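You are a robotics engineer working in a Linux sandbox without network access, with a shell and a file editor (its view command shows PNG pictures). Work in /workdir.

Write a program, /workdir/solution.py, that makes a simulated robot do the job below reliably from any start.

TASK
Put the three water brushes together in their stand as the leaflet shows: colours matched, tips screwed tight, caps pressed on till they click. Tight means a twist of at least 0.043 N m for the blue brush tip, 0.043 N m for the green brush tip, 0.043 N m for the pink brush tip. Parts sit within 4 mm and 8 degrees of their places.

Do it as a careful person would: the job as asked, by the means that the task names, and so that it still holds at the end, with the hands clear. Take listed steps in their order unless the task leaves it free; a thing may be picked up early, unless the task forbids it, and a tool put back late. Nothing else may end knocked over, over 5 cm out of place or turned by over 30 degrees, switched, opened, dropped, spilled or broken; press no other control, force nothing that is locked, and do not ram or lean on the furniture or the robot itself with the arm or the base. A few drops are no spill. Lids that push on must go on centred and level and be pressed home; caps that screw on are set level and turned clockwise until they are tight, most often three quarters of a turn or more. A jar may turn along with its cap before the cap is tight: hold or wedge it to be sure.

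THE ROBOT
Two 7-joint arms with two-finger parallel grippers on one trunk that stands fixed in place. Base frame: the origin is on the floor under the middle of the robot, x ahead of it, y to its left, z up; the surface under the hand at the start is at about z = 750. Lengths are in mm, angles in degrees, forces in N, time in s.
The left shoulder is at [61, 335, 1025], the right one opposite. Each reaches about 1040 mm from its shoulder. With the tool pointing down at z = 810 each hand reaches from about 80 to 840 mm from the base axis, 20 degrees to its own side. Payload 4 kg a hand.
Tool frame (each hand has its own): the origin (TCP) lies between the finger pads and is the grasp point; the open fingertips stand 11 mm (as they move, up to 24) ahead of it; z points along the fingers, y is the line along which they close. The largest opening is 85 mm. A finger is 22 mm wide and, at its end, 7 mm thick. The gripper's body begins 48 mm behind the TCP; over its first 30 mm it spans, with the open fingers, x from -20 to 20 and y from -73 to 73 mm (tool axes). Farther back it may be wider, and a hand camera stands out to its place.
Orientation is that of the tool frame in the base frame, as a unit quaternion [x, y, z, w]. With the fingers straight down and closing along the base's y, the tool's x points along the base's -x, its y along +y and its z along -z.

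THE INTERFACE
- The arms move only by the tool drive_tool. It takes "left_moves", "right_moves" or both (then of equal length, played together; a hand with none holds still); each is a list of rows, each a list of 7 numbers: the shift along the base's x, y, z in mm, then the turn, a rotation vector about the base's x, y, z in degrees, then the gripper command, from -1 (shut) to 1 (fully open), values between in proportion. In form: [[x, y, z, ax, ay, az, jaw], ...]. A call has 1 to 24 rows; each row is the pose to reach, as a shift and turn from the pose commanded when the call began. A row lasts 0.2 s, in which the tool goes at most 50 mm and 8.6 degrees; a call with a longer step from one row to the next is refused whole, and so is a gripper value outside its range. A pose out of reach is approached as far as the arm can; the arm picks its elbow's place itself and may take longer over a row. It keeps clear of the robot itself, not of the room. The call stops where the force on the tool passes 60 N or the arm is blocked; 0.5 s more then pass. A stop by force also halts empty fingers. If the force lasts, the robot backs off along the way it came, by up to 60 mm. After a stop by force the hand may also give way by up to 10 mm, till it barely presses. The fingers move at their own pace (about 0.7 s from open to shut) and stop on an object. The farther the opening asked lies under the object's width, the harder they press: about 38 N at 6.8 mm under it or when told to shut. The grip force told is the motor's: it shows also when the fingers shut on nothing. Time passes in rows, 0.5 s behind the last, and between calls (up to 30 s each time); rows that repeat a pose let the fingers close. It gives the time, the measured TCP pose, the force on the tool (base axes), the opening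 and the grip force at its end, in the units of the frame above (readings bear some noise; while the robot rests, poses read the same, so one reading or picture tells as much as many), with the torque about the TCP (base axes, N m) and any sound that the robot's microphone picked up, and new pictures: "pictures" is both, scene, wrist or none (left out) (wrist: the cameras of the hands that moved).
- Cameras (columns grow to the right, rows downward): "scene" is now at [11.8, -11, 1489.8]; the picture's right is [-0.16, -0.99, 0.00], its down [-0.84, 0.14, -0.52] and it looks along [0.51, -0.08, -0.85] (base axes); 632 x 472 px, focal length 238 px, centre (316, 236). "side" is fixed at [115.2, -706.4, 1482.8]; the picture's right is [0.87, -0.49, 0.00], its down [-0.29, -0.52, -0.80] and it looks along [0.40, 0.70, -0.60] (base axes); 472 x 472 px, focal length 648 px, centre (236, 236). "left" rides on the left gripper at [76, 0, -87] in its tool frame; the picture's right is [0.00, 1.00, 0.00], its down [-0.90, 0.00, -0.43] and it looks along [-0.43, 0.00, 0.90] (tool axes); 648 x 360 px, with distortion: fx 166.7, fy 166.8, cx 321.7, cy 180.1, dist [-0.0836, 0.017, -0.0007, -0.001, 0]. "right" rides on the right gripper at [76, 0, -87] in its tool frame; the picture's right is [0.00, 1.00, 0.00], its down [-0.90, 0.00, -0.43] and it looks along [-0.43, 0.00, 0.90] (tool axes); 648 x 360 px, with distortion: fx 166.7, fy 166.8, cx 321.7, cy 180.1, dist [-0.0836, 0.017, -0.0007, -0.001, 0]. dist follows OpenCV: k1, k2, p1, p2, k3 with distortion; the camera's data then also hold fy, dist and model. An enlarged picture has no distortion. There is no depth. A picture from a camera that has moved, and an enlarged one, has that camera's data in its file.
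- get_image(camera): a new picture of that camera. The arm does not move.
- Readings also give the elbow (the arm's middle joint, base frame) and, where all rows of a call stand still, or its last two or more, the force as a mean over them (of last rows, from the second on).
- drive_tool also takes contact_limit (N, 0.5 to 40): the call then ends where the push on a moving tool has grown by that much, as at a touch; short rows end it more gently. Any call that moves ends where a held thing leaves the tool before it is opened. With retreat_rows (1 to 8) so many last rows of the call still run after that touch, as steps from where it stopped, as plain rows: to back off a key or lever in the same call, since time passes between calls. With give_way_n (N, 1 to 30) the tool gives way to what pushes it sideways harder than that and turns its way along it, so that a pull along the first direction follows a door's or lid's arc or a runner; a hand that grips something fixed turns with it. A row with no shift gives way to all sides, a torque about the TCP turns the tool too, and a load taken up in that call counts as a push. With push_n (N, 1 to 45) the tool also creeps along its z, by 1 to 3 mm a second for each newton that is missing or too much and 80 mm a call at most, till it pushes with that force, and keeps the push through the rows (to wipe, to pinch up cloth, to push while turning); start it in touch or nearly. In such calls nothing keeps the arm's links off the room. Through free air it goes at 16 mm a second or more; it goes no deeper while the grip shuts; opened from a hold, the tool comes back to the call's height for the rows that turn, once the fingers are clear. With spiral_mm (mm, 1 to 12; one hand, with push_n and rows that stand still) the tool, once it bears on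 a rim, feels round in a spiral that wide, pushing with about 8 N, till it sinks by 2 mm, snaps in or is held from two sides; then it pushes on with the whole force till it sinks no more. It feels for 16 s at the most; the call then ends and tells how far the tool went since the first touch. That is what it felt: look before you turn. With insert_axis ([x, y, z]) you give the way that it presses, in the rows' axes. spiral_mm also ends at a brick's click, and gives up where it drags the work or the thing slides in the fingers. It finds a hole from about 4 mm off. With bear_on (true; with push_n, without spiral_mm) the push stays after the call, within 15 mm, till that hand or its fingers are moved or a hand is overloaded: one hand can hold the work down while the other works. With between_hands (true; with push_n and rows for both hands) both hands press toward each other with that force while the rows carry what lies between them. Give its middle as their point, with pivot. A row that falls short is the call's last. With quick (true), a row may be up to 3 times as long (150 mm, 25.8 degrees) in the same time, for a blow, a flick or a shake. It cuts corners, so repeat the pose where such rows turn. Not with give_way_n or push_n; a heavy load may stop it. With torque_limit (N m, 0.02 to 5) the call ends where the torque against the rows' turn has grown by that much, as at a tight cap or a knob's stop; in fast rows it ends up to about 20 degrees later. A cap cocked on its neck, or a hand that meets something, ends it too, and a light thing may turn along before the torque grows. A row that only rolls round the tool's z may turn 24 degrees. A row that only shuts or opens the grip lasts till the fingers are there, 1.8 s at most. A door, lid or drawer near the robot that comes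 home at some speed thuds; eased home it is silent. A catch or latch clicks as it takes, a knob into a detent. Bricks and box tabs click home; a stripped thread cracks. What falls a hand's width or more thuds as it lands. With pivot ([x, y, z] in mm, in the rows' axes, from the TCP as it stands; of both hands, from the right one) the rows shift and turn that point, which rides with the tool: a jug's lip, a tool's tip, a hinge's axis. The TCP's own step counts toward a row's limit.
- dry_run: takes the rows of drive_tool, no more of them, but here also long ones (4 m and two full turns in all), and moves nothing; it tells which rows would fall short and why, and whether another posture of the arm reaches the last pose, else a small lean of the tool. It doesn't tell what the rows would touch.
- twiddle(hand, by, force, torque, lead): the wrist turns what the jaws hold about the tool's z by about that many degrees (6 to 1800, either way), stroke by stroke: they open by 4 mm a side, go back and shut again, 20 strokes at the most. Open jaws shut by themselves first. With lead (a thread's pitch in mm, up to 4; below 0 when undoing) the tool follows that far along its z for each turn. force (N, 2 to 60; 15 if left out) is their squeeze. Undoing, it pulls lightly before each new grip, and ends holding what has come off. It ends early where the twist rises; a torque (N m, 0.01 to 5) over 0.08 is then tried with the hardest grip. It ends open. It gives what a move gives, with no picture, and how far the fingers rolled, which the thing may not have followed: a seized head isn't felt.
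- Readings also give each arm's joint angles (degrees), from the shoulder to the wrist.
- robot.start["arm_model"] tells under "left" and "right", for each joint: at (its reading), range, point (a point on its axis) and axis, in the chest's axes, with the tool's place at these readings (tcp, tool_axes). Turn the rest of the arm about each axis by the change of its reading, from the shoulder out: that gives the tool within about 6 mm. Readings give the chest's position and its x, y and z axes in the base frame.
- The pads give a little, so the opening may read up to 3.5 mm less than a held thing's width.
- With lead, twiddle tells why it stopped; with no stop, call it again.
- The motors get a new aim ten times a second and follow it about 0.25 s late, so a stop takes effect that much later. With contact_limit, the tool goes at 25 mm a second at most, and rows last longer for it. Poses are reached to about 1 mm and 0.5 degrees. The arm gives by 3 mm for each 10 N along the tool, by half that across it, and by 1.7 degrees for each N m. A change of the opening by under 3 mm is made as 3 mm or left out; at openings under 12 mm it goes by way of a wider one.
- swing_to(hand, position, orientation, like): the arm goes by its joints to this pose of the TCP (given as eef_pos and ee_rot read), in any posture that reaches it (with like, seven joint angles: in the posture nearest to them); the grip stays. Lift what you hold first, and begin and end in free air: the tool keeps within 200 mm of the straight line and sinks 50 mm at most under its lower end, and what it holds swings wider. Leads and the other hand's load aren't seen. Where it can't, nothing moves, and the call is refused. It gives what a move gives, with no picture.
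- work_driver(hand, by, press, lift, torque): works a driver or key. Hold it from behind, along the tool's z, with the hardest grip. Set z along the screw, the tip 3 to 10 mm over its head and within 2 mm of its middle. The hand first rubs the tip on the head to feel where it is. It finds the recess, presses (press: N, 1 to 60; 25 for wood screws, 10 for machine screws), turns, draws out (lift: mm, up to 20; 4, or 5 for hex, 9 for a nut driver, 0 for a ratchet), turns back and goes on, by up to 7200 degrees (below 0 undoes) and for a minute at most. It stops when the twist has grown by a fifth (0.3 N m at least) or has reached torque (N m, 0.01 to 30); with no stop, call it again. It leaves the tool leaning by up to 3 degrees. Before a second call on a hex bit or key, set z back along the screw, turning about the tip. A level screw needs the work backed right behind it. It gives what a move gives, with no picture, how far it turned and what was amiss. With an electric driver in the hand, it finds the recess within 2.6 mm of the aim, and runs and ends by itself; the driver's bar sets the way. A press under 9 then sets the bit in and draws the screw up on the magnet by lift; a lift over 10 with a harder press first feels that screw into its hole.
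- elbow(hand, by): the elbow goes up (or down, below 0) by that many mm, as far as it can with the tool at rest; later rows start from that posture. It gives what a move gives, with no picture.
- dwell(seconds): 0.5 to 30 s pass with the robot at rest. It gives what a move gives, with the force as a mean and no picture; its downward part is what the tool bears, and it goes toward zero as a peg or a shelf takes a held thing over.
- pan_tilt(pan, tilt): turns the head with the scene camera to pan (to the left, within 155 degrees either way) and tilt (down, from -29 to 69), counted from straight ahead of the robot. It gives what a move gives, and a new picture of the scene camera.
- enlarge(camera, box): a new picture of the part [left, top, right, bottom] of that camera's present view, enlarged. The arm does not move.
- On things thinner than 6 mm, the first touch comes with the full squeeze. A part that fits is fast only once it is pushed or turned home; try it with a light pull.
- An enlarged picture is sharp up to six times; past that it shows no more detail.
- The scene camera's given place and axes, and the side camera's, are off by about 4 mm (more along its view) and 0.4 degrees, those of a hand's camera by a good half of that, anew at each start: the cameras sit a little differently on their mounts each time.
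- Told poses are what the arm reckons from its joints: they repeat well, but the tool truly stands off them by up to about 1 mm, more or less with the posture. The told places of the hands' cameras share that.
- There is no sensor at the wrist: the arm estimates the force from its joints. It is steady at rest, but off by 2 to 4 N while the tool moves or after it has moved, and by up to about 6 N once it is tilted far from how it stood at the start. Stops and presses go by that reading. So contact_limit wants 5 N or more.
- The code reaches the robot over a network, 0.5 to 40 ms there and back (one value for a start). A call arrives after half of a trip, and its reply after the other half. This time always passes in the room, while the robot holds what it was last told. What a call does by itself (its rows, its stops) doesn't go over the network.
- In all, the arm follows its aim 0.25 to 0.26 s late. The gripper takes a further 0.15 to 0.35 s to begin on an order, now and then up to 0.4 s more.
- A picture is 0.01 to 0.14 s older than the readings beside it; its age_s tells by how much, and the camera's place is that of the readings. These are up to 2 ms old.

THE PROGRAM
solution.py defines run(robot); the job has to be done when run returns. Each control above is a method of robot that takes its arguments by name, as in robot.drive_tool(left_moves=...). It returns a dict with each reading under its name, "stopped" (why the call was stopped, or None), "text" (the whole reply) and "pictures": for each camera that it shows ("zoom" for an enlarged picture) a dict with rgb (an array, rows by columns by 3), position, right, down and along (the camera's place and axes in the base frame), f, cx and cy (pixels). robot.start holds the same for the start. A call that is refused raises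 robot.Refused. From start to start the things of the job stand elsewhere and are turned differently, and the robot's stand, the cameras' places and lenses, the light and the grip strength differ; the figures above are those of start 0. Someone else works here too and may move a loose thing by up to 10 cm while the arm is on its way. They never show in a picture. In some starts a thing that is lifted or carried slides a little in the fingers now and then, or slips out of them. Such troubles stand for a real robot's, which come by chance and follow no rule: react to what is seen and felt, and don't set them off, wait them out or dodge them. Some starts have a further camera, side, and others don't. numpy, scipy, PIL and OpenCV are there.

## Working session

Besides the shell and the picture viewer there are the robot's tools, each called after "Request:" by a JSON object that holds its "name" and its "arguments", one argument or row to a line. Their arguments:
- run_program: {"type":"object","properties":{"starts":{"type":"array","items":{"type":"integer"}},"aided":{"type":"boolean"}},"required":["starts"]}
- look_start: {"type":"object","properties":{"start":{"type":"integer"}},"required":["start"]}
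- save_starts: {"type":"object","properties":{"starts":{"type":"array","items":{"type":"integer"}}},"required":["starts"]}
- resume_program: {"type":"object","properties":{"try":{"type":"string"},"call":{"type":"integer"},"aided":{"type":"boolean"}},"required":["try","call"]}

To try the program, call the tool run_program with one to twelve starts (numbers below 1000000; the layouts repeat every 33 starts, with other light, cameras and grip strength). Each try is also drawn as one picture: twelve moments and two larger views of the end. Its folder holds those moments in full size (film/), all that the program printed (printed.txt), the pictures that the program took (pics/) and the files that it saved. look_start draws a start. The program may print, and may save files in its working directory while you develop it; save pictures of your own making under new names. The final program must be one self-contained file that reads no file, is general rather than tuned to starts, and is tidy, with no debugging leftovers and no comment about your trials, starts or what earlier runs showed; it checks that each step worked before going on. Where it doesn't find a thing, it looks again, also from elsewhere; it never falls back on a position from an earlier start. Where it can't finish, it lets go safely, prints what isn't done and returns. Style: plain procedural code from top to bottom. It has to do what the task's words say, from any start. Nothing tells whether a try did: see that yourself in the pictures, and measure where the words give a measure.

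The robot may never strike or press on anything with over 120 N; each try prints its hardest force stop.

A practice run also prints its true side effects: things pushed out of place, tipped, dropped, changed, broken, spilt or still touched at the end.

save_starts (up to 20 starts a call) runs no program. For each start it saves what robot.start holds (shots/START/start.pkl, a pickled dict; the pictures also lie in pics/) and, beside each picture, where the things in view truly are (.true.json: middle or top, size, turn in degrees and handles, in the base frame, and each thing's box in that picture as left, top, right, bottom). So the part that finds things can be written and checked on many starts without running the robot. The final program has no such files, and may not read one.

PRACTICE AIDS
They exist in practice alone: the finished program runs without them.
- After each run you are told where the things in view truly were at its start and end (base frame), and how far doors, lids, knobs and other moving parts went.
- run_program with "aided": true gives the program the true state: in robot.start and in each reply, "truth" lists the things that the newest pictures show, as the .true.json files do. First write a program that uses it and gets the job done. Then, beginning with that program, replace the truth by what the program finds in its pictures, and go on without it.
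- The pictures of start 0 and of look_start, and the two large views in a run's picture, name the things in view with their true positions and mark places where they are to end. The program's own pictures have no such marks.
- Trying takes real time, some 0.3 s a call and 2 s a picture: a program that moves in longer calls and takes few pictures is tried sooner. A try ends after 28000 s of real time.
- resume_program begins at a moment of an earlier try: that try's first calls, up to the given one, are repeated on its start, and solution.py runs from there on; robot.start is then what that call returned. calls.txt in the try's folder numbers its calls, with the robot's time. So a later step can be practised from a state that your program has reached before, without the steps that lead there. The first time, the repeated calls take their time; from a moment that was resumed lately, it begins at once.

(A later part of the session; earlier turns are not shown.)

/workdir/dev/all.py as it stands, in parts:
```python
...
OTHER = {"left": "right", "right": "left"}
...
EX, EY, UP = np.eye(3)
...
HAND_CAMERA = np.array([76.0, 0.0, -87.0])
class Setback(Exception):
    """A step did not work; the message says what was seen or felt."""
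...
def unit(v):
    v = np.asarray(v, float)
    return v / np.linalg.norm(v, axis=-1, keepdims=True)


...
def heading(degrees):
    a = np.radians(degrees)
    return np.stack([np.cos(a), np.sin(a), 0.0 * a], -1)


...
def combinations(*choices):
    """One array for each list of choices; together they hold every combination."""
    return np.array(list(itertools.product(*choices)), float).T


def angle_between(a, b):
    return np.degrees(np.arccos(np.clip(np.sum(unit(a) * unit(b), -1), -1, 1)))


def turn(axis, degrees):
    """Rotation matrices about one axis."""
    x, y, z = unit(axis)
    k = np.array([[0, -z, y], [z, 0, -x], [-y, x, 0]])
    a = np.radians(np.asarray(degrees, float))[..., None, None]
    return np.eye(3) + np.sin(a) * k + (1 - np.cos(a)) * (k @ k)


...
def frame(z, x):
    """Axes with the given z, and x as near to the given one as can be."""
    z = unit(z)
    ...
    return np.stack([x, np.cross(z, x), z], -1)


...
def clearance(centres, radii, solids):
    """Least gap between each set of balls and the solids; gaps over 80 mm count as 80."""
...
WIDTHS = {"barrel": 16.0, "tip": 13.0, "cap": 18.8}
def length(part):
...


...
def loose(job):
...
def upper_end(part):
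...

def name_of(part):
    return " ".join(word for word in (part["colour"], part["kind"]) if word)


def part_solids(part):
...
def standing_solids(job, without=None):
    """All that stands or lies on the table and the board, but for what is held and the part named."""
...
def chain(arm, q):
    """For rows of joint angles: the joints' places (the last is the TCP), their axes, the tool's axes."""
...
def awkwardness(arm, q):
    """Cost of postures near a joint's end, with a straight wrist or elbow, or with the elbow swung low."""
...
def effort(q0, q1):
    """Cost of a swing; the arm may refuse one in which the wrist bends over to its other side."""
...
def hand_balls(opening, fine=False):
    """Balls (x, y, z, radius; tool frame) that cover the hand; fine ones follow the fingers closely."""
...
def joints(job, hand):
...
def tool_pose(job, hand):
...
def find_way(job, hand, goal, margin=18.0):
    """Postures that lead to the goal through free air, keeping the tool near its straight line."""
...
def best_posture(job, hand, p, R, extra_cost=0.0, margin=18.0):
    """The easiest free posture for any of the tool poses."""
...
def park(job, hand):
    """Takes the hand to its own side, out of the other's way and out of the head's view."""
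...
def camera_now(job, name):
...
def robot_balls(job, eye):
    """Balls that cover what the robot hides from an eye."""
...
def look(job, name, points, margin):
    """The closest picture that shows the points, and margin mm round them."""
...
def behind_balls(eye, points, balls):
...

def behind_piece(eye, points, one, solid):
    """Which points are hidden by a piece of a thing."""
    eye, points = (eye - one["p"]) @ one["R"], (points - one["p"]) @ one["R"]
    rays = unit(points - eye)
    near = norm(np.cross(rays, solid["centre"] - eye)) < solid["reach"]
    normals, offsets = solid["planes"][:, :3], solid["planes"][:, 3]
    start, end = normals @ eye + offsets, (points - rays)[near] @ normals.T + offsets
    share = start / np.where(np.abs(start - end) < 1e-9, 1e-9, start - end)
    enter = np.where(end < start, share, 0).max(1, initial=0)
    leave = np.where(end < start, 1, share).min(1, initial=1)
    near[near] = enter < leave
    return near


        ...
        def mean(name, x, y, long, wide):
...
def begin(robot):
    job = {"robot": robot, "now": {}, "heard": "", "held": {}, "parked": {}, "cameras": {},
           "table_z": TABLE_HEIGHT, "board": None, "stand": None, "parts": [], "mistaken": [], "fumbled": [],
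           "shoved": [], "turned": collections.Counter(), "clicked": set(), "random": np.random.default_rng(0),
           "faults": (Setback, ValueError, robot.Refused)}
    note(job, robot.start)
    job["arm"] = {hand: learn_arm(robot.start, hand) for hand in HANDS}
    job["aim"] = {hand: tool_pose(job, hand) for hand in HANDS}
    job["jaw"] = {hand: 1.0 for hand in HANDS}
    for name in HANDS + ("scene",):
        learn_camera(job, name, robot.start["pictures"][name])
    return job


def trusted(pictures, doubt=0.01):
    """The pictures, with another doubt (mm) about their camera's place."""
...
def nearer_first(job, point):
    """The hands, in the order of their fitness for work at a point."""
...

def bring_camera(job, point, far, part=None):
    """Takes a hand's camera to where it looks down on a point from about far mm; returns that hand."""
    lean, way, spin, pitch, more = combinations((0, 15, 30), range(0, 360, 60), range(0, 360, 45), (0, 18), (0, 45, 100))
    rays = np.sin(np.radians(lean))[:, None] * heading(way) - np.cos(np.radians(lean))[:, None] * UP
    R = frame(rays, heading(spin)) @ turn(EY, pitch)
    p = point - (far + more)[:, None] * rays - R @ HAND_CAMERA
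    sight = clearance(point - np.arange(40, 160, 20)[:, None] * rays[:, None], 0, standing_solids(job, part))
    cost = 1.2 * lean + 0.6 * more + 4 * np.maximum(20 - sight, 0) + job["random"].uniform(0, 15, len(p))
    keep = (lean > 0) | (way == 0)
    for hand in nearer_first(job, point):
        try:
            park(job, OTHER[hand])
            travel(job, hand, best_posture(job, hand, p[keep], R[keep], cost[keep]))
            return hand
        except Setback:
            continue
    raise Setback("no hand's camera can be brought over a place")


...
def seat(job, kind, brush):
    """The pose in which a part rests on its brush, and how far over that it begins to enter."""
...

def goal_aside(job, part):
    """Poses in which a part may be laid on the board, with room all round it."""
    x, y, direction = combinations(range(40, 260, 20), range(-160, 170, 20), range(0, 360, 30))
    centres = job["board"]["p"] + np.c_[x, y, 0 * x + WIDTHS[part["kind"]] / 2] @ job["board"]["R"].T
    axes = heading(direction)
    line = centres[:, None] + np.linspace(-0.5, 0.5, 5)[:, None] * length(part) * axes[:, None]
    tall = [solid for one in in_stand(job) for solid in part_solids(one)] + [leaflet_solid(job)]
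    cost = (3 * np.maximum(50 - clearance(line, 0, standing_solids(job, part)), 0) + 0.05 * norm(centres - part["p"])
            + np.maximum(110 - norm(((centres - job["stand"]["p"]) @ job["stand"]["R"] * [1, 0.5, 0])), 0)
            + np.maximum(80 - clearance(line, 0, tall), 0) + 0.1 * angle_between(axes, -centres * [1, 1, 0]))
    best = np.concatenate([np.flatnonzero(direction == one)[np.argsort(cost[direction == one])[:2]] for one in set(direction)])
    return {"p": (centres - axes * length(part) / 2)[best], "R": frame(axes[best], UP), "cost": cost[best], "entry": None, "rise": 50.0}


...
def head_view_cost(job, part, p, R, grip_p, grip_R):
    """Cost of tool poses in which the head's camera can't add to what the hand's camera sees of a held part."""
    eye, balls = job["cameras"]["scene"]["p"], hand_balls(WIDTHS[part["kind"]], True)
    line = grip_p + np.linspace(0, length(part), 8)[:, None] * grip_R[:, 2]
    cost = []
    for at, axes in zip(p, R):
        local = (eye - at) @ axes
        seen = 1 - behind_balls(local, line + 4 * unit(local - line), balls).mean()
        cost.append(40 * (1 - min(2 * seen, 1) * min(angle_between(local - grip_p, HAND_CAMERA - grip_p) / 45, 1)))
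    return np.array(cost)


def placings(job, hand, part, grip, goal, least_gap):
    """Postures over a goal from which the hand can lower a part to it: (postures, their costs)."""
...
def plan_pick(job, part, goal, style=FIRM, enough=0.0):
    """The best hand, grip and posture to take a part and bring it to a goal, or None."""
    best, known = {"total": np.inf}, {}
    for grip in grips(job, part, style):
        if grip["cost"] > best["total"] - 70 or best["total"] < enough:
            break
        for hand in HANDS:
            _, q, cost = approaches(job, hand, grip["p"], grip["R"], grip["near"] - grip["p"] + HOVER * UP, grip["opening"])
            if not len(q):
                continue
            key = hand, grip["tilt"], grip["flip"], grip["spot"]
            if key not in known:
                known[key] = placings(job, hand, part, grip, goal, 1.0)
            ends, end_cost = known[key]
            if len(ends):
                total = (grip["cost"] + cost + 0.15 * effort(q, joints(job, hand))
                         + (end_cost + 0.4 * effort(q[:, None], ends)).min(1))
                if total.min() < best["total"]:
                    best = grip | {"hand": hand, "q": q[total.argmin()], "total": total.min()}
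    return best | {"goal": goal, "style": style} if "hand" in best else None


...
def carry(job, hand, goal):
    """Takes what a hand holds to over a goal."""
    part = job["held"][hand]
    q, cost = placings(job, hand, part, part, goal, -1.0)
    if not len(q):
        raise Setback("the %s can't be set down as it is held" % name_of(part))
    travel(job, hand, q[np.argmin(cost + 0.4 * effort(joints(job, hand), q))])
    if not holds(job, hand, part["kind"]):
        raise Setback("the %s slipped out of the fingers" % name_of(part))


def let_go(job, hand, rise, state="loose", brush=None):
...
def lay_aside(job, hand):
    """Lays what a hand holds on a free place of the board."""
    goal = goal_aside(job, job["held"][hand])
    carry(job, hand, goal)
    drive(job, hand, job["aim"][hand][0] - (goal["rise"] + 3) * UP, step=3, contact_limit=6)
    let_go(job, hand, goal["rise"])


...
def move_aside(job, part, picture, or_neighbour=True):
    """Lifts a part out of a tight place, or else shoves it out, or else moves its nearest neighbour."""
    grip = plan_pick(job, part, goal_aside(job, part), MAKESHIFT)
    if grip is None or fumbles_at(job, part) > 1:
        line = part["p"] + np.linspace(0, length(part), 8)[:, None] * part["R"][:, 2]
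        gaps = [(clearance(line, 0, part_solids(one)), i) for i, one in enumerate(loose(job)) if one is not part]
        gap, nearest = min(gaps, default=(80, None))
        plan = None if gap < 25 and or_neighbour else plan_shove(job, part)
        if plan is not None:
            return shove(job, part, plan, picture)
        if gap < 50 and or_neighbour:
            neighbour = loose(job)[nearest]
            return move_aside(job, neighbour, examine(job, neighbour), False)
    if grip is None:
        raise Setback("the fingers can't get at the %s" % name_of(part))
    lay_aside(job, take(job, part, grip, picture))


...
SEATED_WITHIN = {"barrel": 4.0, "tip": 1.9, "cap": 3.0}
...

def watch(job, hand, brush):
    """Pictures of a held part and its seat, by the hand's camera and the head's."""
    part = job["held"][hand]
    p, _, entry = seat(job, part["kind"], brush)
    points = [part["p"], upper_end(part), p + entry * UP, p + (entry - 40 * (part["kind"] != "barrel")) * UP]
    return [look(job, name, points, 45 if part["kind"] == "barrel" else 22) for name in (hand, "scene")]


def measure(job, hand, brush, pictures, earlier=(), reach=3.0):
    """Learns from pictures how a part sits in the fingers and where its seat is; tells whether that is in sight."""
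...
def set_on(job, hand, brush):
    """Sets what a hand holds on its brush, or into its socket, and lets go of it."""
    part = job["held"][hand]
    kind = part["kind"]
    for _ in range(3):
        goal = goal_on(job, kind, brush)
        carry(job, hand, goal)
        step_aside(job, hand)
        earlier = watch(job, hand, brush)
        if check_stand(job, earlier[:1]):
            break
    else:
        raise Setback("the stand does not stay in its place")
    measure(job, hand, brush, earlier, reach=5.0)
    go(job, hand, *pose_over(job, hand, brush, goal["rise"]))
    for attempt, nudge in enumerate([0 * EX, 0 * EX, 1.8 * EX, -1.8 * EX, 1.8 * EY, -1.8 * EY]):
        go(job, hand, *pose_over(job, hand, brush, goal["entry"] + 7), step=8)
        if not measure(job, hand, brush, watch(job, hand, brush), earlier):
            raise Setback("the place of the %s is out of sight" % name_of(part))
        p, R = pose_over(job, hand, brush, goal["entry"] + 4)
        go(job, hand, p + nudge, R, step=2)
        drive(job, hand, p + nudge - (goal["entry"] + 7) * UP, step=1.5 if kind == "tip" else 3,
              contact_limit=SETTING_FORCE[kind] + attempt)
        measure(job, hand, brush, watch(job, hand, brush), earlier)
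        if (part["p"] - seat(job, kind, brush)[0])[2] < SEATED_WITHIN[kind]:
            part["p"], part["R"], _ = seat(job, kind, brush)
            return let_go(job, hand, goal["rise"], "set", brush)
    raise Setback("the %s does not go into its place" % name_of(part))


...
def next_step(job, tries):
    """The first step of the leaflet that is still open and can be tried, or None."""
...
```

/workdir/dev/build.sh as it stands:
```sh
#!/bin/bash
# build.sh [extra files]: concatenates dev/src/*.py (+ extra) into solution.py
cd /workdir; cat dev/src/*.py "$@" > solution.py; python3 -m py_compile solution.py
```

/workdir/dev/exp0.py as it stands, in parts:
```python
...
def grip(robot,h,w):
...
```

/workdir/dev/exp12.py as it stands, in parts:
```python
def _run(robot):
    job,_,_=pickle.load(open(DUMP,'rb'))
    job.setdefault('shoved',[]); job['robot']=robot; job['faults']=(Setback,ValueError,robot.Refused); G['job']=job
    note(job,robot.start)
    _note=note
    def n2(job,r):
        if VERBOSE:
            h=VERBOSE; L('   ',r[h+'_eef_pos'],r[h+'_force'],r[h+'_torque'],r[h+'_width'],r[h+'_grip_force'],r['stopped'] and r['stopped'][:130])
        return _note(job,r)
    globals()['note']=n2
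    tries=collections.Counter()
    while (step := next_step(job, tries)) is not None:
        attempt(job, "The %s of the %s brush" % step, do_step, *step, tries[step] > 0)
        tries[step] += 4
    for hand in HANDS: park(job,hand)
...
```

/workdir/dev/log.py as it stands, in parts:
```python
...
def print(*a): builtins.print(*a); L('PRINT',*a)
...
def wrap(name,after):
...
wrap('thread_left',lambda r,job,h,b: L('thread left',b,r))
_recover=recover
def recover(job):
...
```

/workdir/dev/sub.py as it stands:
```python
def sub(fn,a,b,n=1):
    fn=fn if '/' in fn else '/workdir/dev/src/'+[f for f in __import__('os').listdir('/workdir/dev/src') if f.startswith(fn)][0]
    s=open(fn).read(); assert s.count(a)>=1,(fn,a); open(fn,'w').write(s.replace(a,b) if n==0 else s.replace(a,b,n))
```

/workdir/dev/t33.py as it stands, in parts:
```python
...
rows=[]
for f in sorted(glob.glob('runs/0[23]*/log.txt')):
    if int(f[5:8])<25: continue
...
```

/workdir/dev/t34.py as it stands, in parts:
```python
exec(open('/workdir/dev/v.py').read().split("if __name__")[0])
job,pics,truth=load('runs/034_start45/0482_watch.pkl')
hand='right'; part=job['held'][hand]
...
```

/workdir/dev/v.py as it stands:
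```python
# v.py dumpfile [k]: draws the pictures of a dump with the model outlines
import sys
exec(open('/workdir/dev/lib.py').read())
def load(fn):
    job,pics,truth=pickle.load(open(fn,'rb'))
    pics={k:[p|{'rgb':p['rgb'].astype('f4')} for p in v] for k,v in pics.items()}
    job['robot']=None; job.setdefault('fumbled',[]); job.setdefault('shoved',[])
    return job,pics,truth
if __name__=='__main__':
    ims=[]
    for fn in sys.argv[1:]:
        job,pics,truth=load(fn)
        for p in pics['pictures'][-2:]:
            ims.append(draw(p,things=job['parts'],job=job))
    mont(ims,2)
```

```bash
cd /workdir && python3 - <<'E'
exec(open('/workdir/dev/sub.py').read())
sub('15','''def name_of(part):''','''def axis_points(part, count=8):
    return part["p"] + np.linspace(0, length(part), count)[:, None] * part["R"][:, 2]


def name_of(part):''')
sub('40','''def behind_piece(eye''','''def shares_in_sight(eyes, line, balls):
    """For each eye, the share of the points on a part's axis that the balls leave in sight."""
    return np.array([1 - behind_balls(eye, line + 4 * unit(eye - line), balls).mean() for eye in eyes])


def behind_piece(eye''')
sub('70','''    eye, balls = job["cameras"]["scene"]["p"], hand_balls(WIDTHS[part["kind"]], True)
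    line = grip_p + np.linspace(0, length(part), 8)[:, None] * grip_R[:, 2]
    cost = []
    for at, axes in zip(p, R):
        local = (eye - at) @ axes
        seen = 1 - behind_balls(local, line + 4 * unit(local - line), balls).mean()
        cost.append(40 * (1 - min(2 * seen, 1) * min(angle_between(local - grip_p, HAND_CAMERA - grip_p) / 45, 1)))
    return np.array(cost)
''','''    eyes = np.einsum("nij,ni->nj", R, job["cameras"]["scene"]["p"] - p)
    seen = shares_in_sight(eyes, axis_points(part | {"p": grip_p, "R": grip_R}), hand_balls(WIDTHS[part["kind"]], True))
    return 40 * (1 - np.minimum(2 * seen, 1) * np.minimum(angle_between(eyes - grip_p, HAND_CAMERA - grip_p) / 45, 1))
''')
sub('70','''def goal_aside(job, part):
    """Poses in which a part may be laid on the board, with room all round it."""''','''def goal_aside(job, part, pitches=(0,)):
    """Poses in which a part may be laid on the board, with room all round it; a pitched one touches with one end first."""''')
sub('70','''    return {"p": (centres - axes * length(part) / 2)[best], "R": frame(axes[best], UP), "cost": cost[best], "entry": None, "rise": 50.0}
''','''    best, pitch = np.repeat(best, len(pitches)), np.tile(pitches, len(best))
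    R = frame(axes[best], UP) @ turn(EY, pitch)
    p = centres[best] + (np.abs(R[:, 2:, 2]) * UP - R[:, :, 2]) * length(part) / 2
    return {"p": p, "R": R, "cost": cost[best] + 8 * np.abs(pitch), "entry": None, "rise": 50.0}
''')
sub('70','''                total = (grip["cost"] + cost + 0.15 * effort(q, joints(job, hand))
''','''                total = (grip["cost"] + cost + 0.15 * effort(q, joints(job, hand)) + 40 * job["misfits"][hand, name_of(part)]
''')
sub('60','''           "shoved": [], "turned": collections.Counter(), "clicked": set(), "random": np.random.default_rng(0),
           "faults": (Setback, ValueError, robot.Refused)}''','''           "shoved": [], "misfits": collections.Counter(), "turned": collections.Counter(), "clicked": set(),
           "random": np.random.default_rng(0), "faults": (Setback, ValueError, robot.Refused)}''')
sub('60','''def bring_camera(job, point, far, part=None):
    """Takes a hand's camera to where it looks down on a point from about far mm; returns that hand."""
    lean, way, spin, pitch, more = combinations((0, 15, 30), range(0, 360, 60), range(0, 360, 45), (0, 18), (0, 45, 100))
    rays = np.sin(np.radians(lean))[:, None] * heading(way) - np.cos(np.radians(lean))[:, None] * UP
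    R = frame(rays, heading(spin)) @ turn(EY, pitch)
    p = point - (far + more)[:, None] * rays - R @ HAND_CAMERA
    sight = clearance(point - np.arange(40, 160, 20)[:, None] * rays[:, None], 0, standing_solids(job, part))
    cost = 1.2 * lean + 0.6 * more + 4 * np.maximum(20 - sight, 0) + job["random"].uniform(0, 15, len(p))
    keep = (lean > 0) | (way == 0)
    for hand in nearer_first(job, point):
        try:
            park(job, OTHER[hand])
            travel(job, hand, best_posture(job, hand, p[keep], R[keep], cost[keep]))
            return hand
        except Setback:
            continue
    raise Setback("no hand's camera can be brought over a place")
''','''def viewing_poses(job, point, far, leans, ways, part):
    """Tool poses whose camera looks down on a point from far mm or more: (p, R, the lines of sight, costs)."""
    choices = combinations(leans, ways, range(0, 360, 45), (0, 18), (0, 45, 100))
    lean, way, spin, pitch, more = choices[:, (choices[0] > 0) | (choices[1] == 0)]
    rays = np.sin(np.radians(lean))[:, None] * heading(way) - np.cos(np.radians(lean))[:, None] * UP
    R = frame(rays, heading(spin)) @ turn(EY, pitch)
    sight = clearance(point - np.arange(40, 160, 20)[:, None] * rays[:, None], 0, standing_solids(job, part))
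    cost = 1.2 * lean + 0.6 * more + 4 * np.maximum(20 - sight, 0) + job["random"].uniform(0, 15, len(R))
    return point - (far + more)[:, None] * rays - R @ HAND_CAMERA, R, rays, cost


def bring_camera(job, point, far, part=None):
    """Takes a hand's camera to where it looks down on a point from about far mm; returns that hand."""
    p, R, _, cost = viewing_poses(job, point, far, (0, 15, 30), range(0, 360, 60), part)
    for hand in nearer_first(job, point):
        with contextlib.suppress(Setback):
            park(job, OTHER[hand])
            travel(job, hand, best_posture(job, hand, p, R, cost))
            return hand
    raise Setback("no hand's camera can be brought over a place")
''')
sub('80','''    part = job["held"][hand]
    q, cost = placings(job, hand, part, part, goal, -1.0)
''','''    part = job["held"][hand]
    park(job, OTHER[hand])
    q, cost = placings(job, hand, part, part, goal, -1.0)
''')
sub('80','''    goal = goal_aside(job, job["held"][hand])
''','''    goal = goal_aside(job, job["held"][hand], (0, 12, -12))
''')
sub('80','''        line = part["p"] + np.linspace(0, length(part), 8)[:, None] * part["R"][:, 2]
        gaps = [(clearance(line, 0, part_solids(one)), i) for i, one in enumerate(loose(job)) if one is not part]
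''','''        gaps = [(clearance(axis_points(part), 0, part_solids(one)), i) for i, one in enumerate(loose(job)) if one is not part]
''')
sub('80','''def watch(job, hand, brush):
    """Pictures of a held part and its seat, by the hand's camera and the head's."""
    part = job["held"][hand]
    p, _, entry = seat(job, part["kind"], brush)
    points = [part["p"], upper_end(part), p + entry * UP, p + (entry - 40 * (part["kind"] != "barrel")) * UP]
    return [look(job, name, points, 45 if part["kind"] == "barrel" else 22) for name in (hand, "scene")]
''','''def watch(job, hand, brush, witness=False):
    """Pictures of a held part and its seat, by the hand's camera, the head's, and that of a witnessing other hand."""
    part = job["held"][hand]
    p, _, entry = seat(job, part["kind"], brush)
    points = [part["p"], upper_end(part), p + entry * UP, p + (entry - 40 * (part["kind"] != "barrel")) * UP]
    pictures = [look(job, name, points, 45 if part["kind"] == "barrel" else 22) for name in [hand, "scene"] + witness * [OTHER[hand]]]
    return pictures[:2] + trusted(pictures[2:], 1.5)


def head_sees(job, part):
    eye = job["cameras"]["scene"]["p"]
    return shares_in_sight([eye], axis_points(part), robot_balls(job, eye))[0] > 0


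def bring_witness(job, hand):
    """Takes the other hand to where its camera sees from the side what this one holds; tells whether it got there."""
    part, side = job["held"][hand], tool_pose(job, hand)[1][:, 1]
    p, R, rays, cost = viewing_poses(job, part["p"], 280, (40, 60), range(0, 360, 30), part)
    seen = shares_in_sight(p + R @ HAND_CAMERA, axis_points(part), robot_balls(job, job["cameras"]["scene"]["p"]))
    cost = cost + 150 * (1 - seen) + 150 * (1 - np.abs(rays @ side))
    with contextlib.suppress(Setback):
        travel(job, OTHER[hand], best_posture(job, OTHER[hand], p, R, np.where(seen > 0, cost, 999), 45))
        return True
    return False
''')
sub('80','''    kind = part["kind"]
    for _ in range(3):
        goal = goal_on''','''    kind, witness = part["kind"], False
    for _ in range(3):
        goal = goal_on''')
sub('80','''        if not measure(job, hand, brush, watch(job, hand, brush), earlier):
''','''        if not witness and (attempt == 1 or not attempt and not head_sees(job, part)):
            witness = bring_witness(job, hand)
        if not measure(job, hand, brush, watch(job, hand, brush, witness), earlier):
''')
sub('80','''        measure(job, hand, brush, watch(job, hand, brush), earlier)
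        if (part["p"] - seat(job, kind, brush)[0])[2] < SEATED_WITHIN[kind]:
            part["p"], part["R"], _ = seat(job, kind, brush)
            return let_go(job, hand, goal["rise"], "set", brush)
    raise''','''        measure(job, hand, brush, watch(job, hand, brush, witness), earlier)
        if (part["p"] - seat(job, kind, brush)[0])[2] < SEATED_WITHIN[kind]:
            park(job, OTHER[hand])
            part["p"], part["R"], _ = seat(job, kind, brush)
            return let_go(job, hand, goal["rise"], "set", brush)
    job["misfits"][hand, name_of(part)] += 1
    raise''')
E
sed -i "s/job.setdefault('shoved',\[\])/job.setdefault('shoved',[]); job.setdefault('misfits',collections.Counter())/" dev/v.py dev/exp12.py
cat >> dev/log.py <<'E'
wrap('bring_witness',lambda r,job,h: L(' witness',r,camera_now(job,OTHER[h])[0]-job['held'][h]['p']))
E
python3 - <<'E'
s=open('/workdir/dev/log.py').read()
a=s.index("wrap('bring_witness'"); line=s[a:]; s=s[:a]
s=s.replace("_recover=recover",line+"_recover=recover")
open('/workdir/dev/log.py','w').write(s)
E
cat > dev/t35.py <<'E'
exec(open('/workdir/dev/v.py').read().split("if __name__")[0])
import re
job,pics,truth=load('runs/034_start45/0482_watch.pkl')
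hand='right'; part=job['held'][hand]
goal=goal_aside(job,part,(0,12,-12)); print(placings(job,hand,part,part,goal,-1.0)[1][:10], goal['p'][:3], goal['R'][:3,:,2])
def travel(job,h,q):
    way=find_way(job,h,q); pl,_,R=chain(job['arm'][h],q); eye=pl[0,7]+R[0]@HAND_CAMERA; part=job['held'][OTHER[h]]
    ray=unit(part['p']-eye)
    print('      eye',eye-part['p'],'side %.2f'%abs(ray@tool_pose(job,OTHER[h])[1][:,1]),'seen',shares_in_sight([eye],axis_points(part),robot_balls(job,eye)),'awk %d'%awkwardness(job['arm'][h],q)[0],len(way),end='')
n=0
for d in sorted(glob.glob('runs/03[14]_start*')):
    L=[l for l in open(d+'/log.txt') if ' watch m' in l or 'taken' in l]
    for i,l in enumerate(L):
        if 'taken' in l and i+2<len(L) and 'watch' in L[i+1] and 'watch' in L[i+2]:
            w=L[i+2]; c=eval(w[w.rindex('['):]); call=int(re.search(r' c(\d+)',w)[1])
            job,pics,truth=load('%s/%04d_watch.pkl'%(d,call)); hand=list(job['held'])[0]; part=job['held'][hand]
            hs=head_sees(job,part); n+=1
            if not hs or c[2]<20 or n%12==0:
                print(d[5:],call,hand,part['kind'],c,hs,end=''); t=time.time(); print('',bring_witness(job,hand),round(time.time()-t,1))
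E
python3 dev/t35.py
```

```text
[217.28 201.07 191.43 188.37 196.05 149.39 142.48 140.21 137.6  153.83] [[324.02 139.92 771.07]
 [324.69 139.92 771.07]
 [324.69 139.92 783.75]] [[ 1.    0.    0.  ]
 [ 0.98  0.    0.21]
 [ 0.98  0.   -0.21]]
031_start33 391 right cap [174, 6, 0, 0] False      eye [140.73 243.75 162.5 ] side 0.83 seen [0.62] awk 8 2 True 0.3
031_start34 130 right barrel [111, 88, 107, 251] True      eye [155.87  89.99 214.49] side 0.62 seen [0.88] awk 3 2 True 0.1
031_start35 96 left barrel [114, 208, 0, 0] False      eye [  -0.   -179.98  214.49] side 0.64 seen [1.] awk 10 2 True 0.1
031_start35 340 left tip [76, 73, 42, 62] True      eye [  89.99 -155.87  214.49] side 0.52 seen [1.] awk 6 2 True 0.1
031_start36 437 left cap [159, 42, 94, 51] True      eye [ 121.24 -210.    140.  ] side 0.70 seen [1.] awk 7 2 True 0.1
031_start37 326 left cap [160, 38, 0, 0] False      eye [155.87 -89.99 214.49] side 0.56 seen [1.] awk 6 2 True 0.1
031_start38 89 left barrel [114, 167, 0, 51] False      eye [ 164.54 -285.    190.  ] side 0.43 seen [0.38] awk 15 2 True 0.9
031_start38 122 left barrel [107, 125, 96, 187] True      eye [-155.87  -89.99  214.49] side 0.56 seen [1.] awk 9 2 True 0.1
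031_start38 350 left cap [109, 39, 0, 0] False      eye [ 121.24 -210.    140.  ] side 0.87 seen [0.88] awk 6 2 True 0.1
031_start39 306 right tip [82, 50, 39, 61] True      eye [121.24 210.   140.  ] side 0.75 seen [1.] awk 5 2 True 0.1
031_start40 459 right cap [152, 43, 97, 60] True      eye [-155.87   89.99  214.49] side 0.46 seen [1.] awk 4 2 True 0.1
031_start44 389 left tip [78, 46, 16, 0] True      eye [  -0.   -179.98  214.49] side 0.49 seen [0.75] awk 3 2 True 0.2
031_start44 563 right cap [176, 40, 0, 0] False      eye [ -0.   242.49 140.  ] side 0.82 seen [0.5] awk 8 2 True 0.1
031_start46 130 left barrel [109, 51, 88, 196] True      eye [-155.87  -89.99  214.49] side 0.60 seen [0.88] awk 3 2 True 0.1
031_start46 770 right cap [106, 36, 0, 0] False      eye [121.24 210.   140.  ] side 0.85 seen [0.88] awk 8 2 True 0.1
034_start41 121 left barrel [120, 173, 0, 24] False False 1.2
034_start41 392 left cap [134, 44, 86, 50] True      eye [-155.87  -89.99  214.49] side 0.45 seen [1.] awk 12 2 True 0.1
034_start41 442 left cap [195, 45, 0, 0] False      eye [ 104.45 -180.92  248.96] side 0.44 seen [0.5] awk 12 2 True 0.6
034_start42 101 right barrel [110, 182, 0, 4] False      eye [ -0.   179.98 214.49] side 0.61 seen [1.] awk 5 2 True 0.1
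034_start43 108 left barrel [112, 177, 0, 57] False      eye [ 164.54 -285.    190.  ] side 0.55 seen [0.38] awk 14 2 True 0.9
034_start43 329 right cap [113, 37, 20, 0] False      eye [ 89.99 155.87 214.49] side 0.59 seen [0.88] awk 5 2 True 0.1
034_start45 243 right tip [79, 46, 42, 71] True      eye [ 89.99 155.87 214.49] side 0.57 seen [1.] awk 3 2 True 0.1
034_start45 392 left cap [110, 33, 0, 0] False      eye [ 121.24 -210.    140.  ] side 0.83 seen [0.88] awk 11 2 True 0.1
034_start45 443 right cap [118, 6, 0, 55] False      eye [140.73 243.75 162.5 ] side 0.84 seen [0.75] awk 7 2 True 0.2
034_start45 529 left cap [191, 8, 0, 0] False      eye [ 121.24 -210.    140.  ] side 0.83 seen [0.62] awk 12 2 True 0.1
034_start47 147 left barrel [111, 188, 0, 0] False      eye [  89.99 -155.87  214.49] side 0.57 seen [1.] awk 3 2 True 0.1
034_start47 230 right tip [77, 47, 0, 0] False      eye [ 89.99 155.87 214.49] side 0.63 seen [0.88] awk 5 2 True 0.1
034_start47 330 right cap [111, 40, 0, 0] False      eye [121.24 210.   140.  ] side 0.84 seen [1.] awk 7 2 True 0.1
034_start47 381 right cap [112, 39, 0, 0] False      eye [121.24 210.   140.  ] side 0.83 seen [0.88] awk 8 2 True 0.1
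034_start49 98 left barrel [113, 124, 86, 287] True      eye [-155.87  -89.99  214.49] side 0.56 seen [1.] awk 8 2 True 0.1
034_start49 134 right barrel [115, 160, 0, 111] False      eye [ 89.99 155.87 214.49] side 0.56 seen [1.] awk 3 2 True 0.1
034_start49 212 right barrel [112, 162, 0, 110] False      eye [ 89.99 155.87 214.49] side 0.56 seen [1.] awk 3 2 True 0.1
034_start49 290 right barrel [108, 158, 0, 109] False      eye [ 89.99 155.87 214.49] side 0.56 seen [1.] awk 3 2 True 0.1
034_start49 368 right barrel [114, 156, 0, 110] False      eye [ 89.99 155.87 214.49] side 0.56 seen [1.] awk 3 2 True 0.1
034_start49 446 right barrel [114, 159, 0, 111] False      eye [121.24 210.   140.  ] side 0.75 seen [1.] awk 7 2 True 0.1
034_start49 524 right barrel [115, 161, 0, 110] False      eye [ 89.99 155.87 214.49] side 0.55 seen [1.] awk 3 2 True 0.1
034_start49 640 right barrel [115, 164, 0, 100] False      eye [ 89.99 155.87 214.49] side 0.56 seen [1.] awk 3 2 True 0.1
034_start49 828 right cap [108, 38, 11, 0] True      eye [121.24 210.   140.  ] side 0.84 seen [0.88] awk 9 2 True 0.1
034_start49 879 left cap [185, 47, 86, 47] True      eye [ 121.24 -210.    140.  ] side 0.75 seen [1.] awk 7 2 True 0.1
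034_start50 210 right tip [71, 95, 0, 0] False      eye [155.87  89.99 214.49] side 0.55 seen [1.] awk 5 2 True 0.1
034_start51 104 left barrel [101, 130, 90, 292] True      eye [-155.87  -89.99  214.49] side 0.56 seen [1.] awk 5 2 True 0.1
034_start51 339 left cap [104, 39, 0, 0] False      eye [ 121.24 -210.    140.  ] side 0.84 seen [0.88] awk 6 2 True 0.1
034_start51 388 right cap [180, 35, 0, 0] False      eye [121.24 210.   140.  ] side 0.86 seen [0.75] awk 18 2 True 0.1
034_start52 212 left tip [84, 53, 49, 68] True      eye [ 121.24 -210.    140.  ] side 0.70 seen [1.] awk 13 2 True 0.1
034_start77 392 left tip [87, 36, 19, 0] True      eye [  -0.   -208.91  248.96] side 0.46 seen [0.75] awk 3 2 True 0.3
034_start77 566 right cap [186, 45, 0, 0] False      eye [-104.45 -180.92  248.96] side 0.65 seen [0.75] awk 9 4 True 0.3
034_start79 100 left barrel [99, 163, 0, 0] False      eye [  89.99 -155.87  214.49] side 0.61 seen [1.] awk 5 2 True 0.1
```

```bash
cd /workdir && python3 - <<'E'
s=open('dev/exp12.py').read()
s=s.replace("while (step := next_step(job, tries)) is not None:","while (step := next_step(job, tries)) is not None and len(tries)<STEPS:")
s=s[:s.index("DUMP='")]+"DUMP='/workdir/runs/034_start49/0109_examine.pkl'; VERBOSE=None; STEPS=1\n"
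open('dev/exp12.py','w').write(s)
E
dev/build.sh dev/log.py dev/exp12.py
```

```text
(no output)
```

Request:
{"name": "resume_program", "arguments": {
  "try": "034_start49",
  "call": 109,
  "aided": true
}}

```text
start 49: the program ran to its end; ended at 214 s after 44 calls; force stops 0; side effects: none; picture: runs/035_start49/film.png
truly, at the start (base frame, mm): water brush stand middle [470.0, 150.0, 780.0], turned -90.0 degrees; blue brush barrel middle [345.0, 146.0, 770.0], turned 89.0 degrees; green brush barrel middle [395.0, 146.0, 770.0], turned 89.0 degrees; pink brush barrel middle [295.0, 146.0, 770.0], turned 89.0 degrees; blue brush tip middle [383.0, 262.0, 769.0], turned -9.0 degrees; water brush cap middle [438.0, 12.0, 771.0], turned -78.0 degrees; green brush tip middle [405.0, 307.0, 767.0], turned 150.0 degrees; water brush cap middle [372.0, 26.0, 771.0], turned -31.0 degrees; pink brush tip middle [448.0, 297.0, 767.0], turned -90.0 degrees; water brush cap middle [513.0, 19.0, 771.0], turned 59.0 degrees; leaflet middle [672.0, 150.0, 895.0], turned -90.0 degrees; water brush drawing board middle [515.0, 150.0, 762.0], turned -90.0 degrees
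truly, at the end (base frame, mm): water brush stand middle [470.0, 150.0, 780.0], turned -90.0 degrees; blue brush barrel middle [470.0, 216.0, 818.0], turned -90.0 degrees; green brush barrel middle [470.0, 150.0, 818.0], turned -91.0 degrees; pink brush barrel middle [470.0, 86.0, 818.0], turned 0.0 degrees; blue brush tip middle [383.0, 262.0, 769.0], turned -9.0 degrees; water brush cap middle [438.0, 12.0, 771.0], turned -78.0 degrees; green brush tip middle [405.0, 307.0, 767.0], turned 150.0 degrees; water brush cap middle [372.0, 26.0, 771.0], turned -31.0 degrees; pink brush tip middle [448.0, 297.0, 767.0], turned -90.0 degrees; water brush cap middle [513.0, 19.0, 771.0], turned 59.0 degrees
robot time 214, cpu 5, calls 44
```

```bash
cd /workdir && cut -c1-230 runs/035_start49/log.txt; sed -i 's#034_start49/0109#034_start45/0420#' dev/exp12.py; dev/build.sh dev/log.py dev/exp12.py
```

```text
 141.7 c2    examine pink barrel 0.84 err[-0.3 -1.1 -0.2] tilt 91/90
 141.7 c2    plan pink barrel right t20 r0 f-1 s60 b6.0 o13 129
 169.4 c10    second look pink barrel 0.82 err[ 1.1 -0.1  0.3] tilt 91/90 [1.4 1.  0.4]
 169.4 c10    revised t20 r0 f-1 s60 b6.0 o13
 178.1 c16   taken pink barrel w 16.1 f 16.6 [53.7 -0.  41.9] [-9.4 -0.  -3.5]
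 185.6 c24    watch m 0.77 0.74 off [-34.8  54.8 119.4] grip [53.4  0.1 41.4] [-9.4  0.  -3.3] err[ 0.5  0.  -0.1] tilt 1/2 | tgt err[ 0.3  0.  -1. ] tilt 0/0 scene [-1.8  2.4 -0.9] [113, 89, 65, 4]
 193.9 c28    witness True [ 90.8 156.  215.4]
 193.9 c31    watch m 0.81 0.64 off [ 2.3 -0.3 36.3] grip [53.  -0.  44.1] [-9.3  0.  -3.7] err[ 1.4  0.1 -1. ] tilt 2/2 | tgt err[ 0.6  0.3 -0.8] tilt 0/0 scene [-2.1  1.3 -0.1] [113, 160, 0, 112, 107, 106]
 198.7 c36    watch m 0.75 0.52 off [ 1.4 -1.   1.2] grip [52.  -0.5 44.1] [-9.3  0.1 -3.7] err[ 1.7 -1.1 -0.2] tilt 1/0 | tgt err[ 0.5  0.5 -0.8] tilt 0/0 scene [-1.5  1.6 -0.6] [73, 187, 0, 123, 88, 102]
 207.7 c40   set on pink
 207.7 c42    check pink ['0.81'] err[ 2.1 -0.5 -0.5] tilt 1/0
 207.7 c42   DONE barrel pink
```

Request:
{"name": "resume_program", "arguments": {
  "try": "034_start45",
  "call": 420,
  "aided": true
}}

```text
start 45: the program ran to its end; ended at 982 s after 55 calls; force stops 0; side effects: none; picture: runs/036_start45/film.png
truly, at the start (base frame, mm): water brush stand middle [470.0, 0.0, 780.0], turned -90.0 degrees; blue brush barrel middle [345.0, -4.0, 770.0], turned 89.0 degrees; green brush barrel middle [395.0, -4.0, 770.0], turned 89.0 degrees; pink brush barrel middle [295.0, -4.0, 770.0], turned 89.0 degrees; blue brush tip middle [361.0, 137.0, 769.0], turned 97.0 degrees; water brush cap middle [312.0, -170.0, 771.0], turned 61.0 degrees; green brush tip middle [276.0, -89.0, 767.0], turned 119.0 degrees; water brush cap middle [473.0, -153.0, 771.0], turned 132.0 degrees; pink brush tip middle [537.0, 242.0, 755.0], turned 50.0 degrees; water brush cap middle [267.0, -207.0, 771.0], turned -96.0 degrees; water brush drawing board middle [515.0, 0.0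, 762.0], turned -90.0 degrees; leaflet middle [672.0, 0.0, 895.0], turned -90.0 degrees
truly, at the end (base frame, mm): water brush stand middle [470.0, 0.0, 780.0], turned -90.0 degrees; blue brush barrel middle [470.0, 65.0, 818.0], turned -91.0 degrees; green brush barrel middle [470.0, 0.0, 818.0], turned 89.0 degrees; pink brush barrel middle [470.0, -65.0, 818.0], turned 88.0 degrees; blue brush tip middle [470.0, 65.0, 879.0], turned 76.0 degrees; water brush cap middle [470.0, 65.0, 884.0], turned 45.0 degrees; green brush tip middle [470.0, 0.0, 881.0], turned -78.0 degrees; water brush cap middle [470.0, 0.0, 884.0], turned 104.0 degrees; pink brush tip middle [470.0, -65.0, 883.0], turned 86.0 degrees; water brush cap middle [267.0, -207.0, 771.0], turned -96.0 degrees
robot time 982, cpu 5, calls 55
```

```bash
cd /workdir && cut -c1-230 runs/036_start45/log.txt
```

```text
 900.6 c3    examine cap 0.67 err[0.4 0.1 0.5] tilt 87/90
 900.6 c3    plan cap right t50 r0 f1 s32 b8.0 o13 96
 911.8 c9     second look cap 0.65 err[-0.8  0.7 -1.1] tilt 88/90 [-1.1  0.4 -0.2]
 911.8 c9     revised t50 r0 f1 s32 b6.0 o13
 920.4 c15   taken cap w 18.7 f 18.7 [-13.3   0.   44.2] [ 6.4 -0.  -7.7]
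 929.0 c22    watch m 0.85 0.77 off [-60.1 -18.2  82.1] grip [-9.8 -0.1 45.4] [ 5.8 -0.1 -8.2] err[ 2.3 -1.5  0.9] tilt 5/2 | tgt err[-0.4 -0.2  0.9] tilt 1/0 scene [0. 0. 0.] [124, 61, 0, 0]
 936.3 c25    witness True [121.5 209.7 140.3]
 936.3 c28    watch m 0.83 0.80 off [-5.3  4.9 52.7] grip [-14.7  -0.3  40.7] [ 6.7 -0.  -7.4] err[-0.   0.1  0.6] tilt 7/7 | tgt err[-0.1 -0.2  0.1] tilt 0/0 scene [ 0.6 -0.2  0.6] [200, 0, 0, 55, 134, 64]
 938.1 c30      drive_tool  stopped in row 17 (right hand): touch  [458.2, 76.0, 895.5] [0.5, -1.1, 1.5] 18.7
 942.5 c33    watch m 0.81 0.78 off [ 0.5 -0.  -0.3] grip [-14.7  -0.3  40.6] [ 6.7 -0.  -7.4] err[-0.1 -0.1  1. ] tilt 0/0 | tgt err[-0.4 -0.2  0.3] tilt 0/0 scene [0. 0. 0.] [196, 9, 0, 0, 136, 69]
 950.3 c36   set on blue
 955.7 c44    check blue ['0.68', '0.00', '0.73'] err[-0.1 -0.8  1.1] tilt 0/0
 961.2 c48      drive_tool 18   [472.5, 65.9, 938.1] [0.5, 1.0, 17.7] 0.0
 963.3 c49      drive_tool 28  snap [473.3, 67.0, 936.7] [1.1, -0.9, 29.0] 0.0
 966.5 c52    check blue ['0.66', '0.00', '0.70'] err[-0.4 -0.2  1.4] tilt 0/0
 966.5 c52   DONE cap blue
```

```bash
cd /workdir; dev/build.sh dev/log.py && rm -rf /tmp/src_037 && cp -r dev/src /tmp/src_037
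```

```text
(no output)
```

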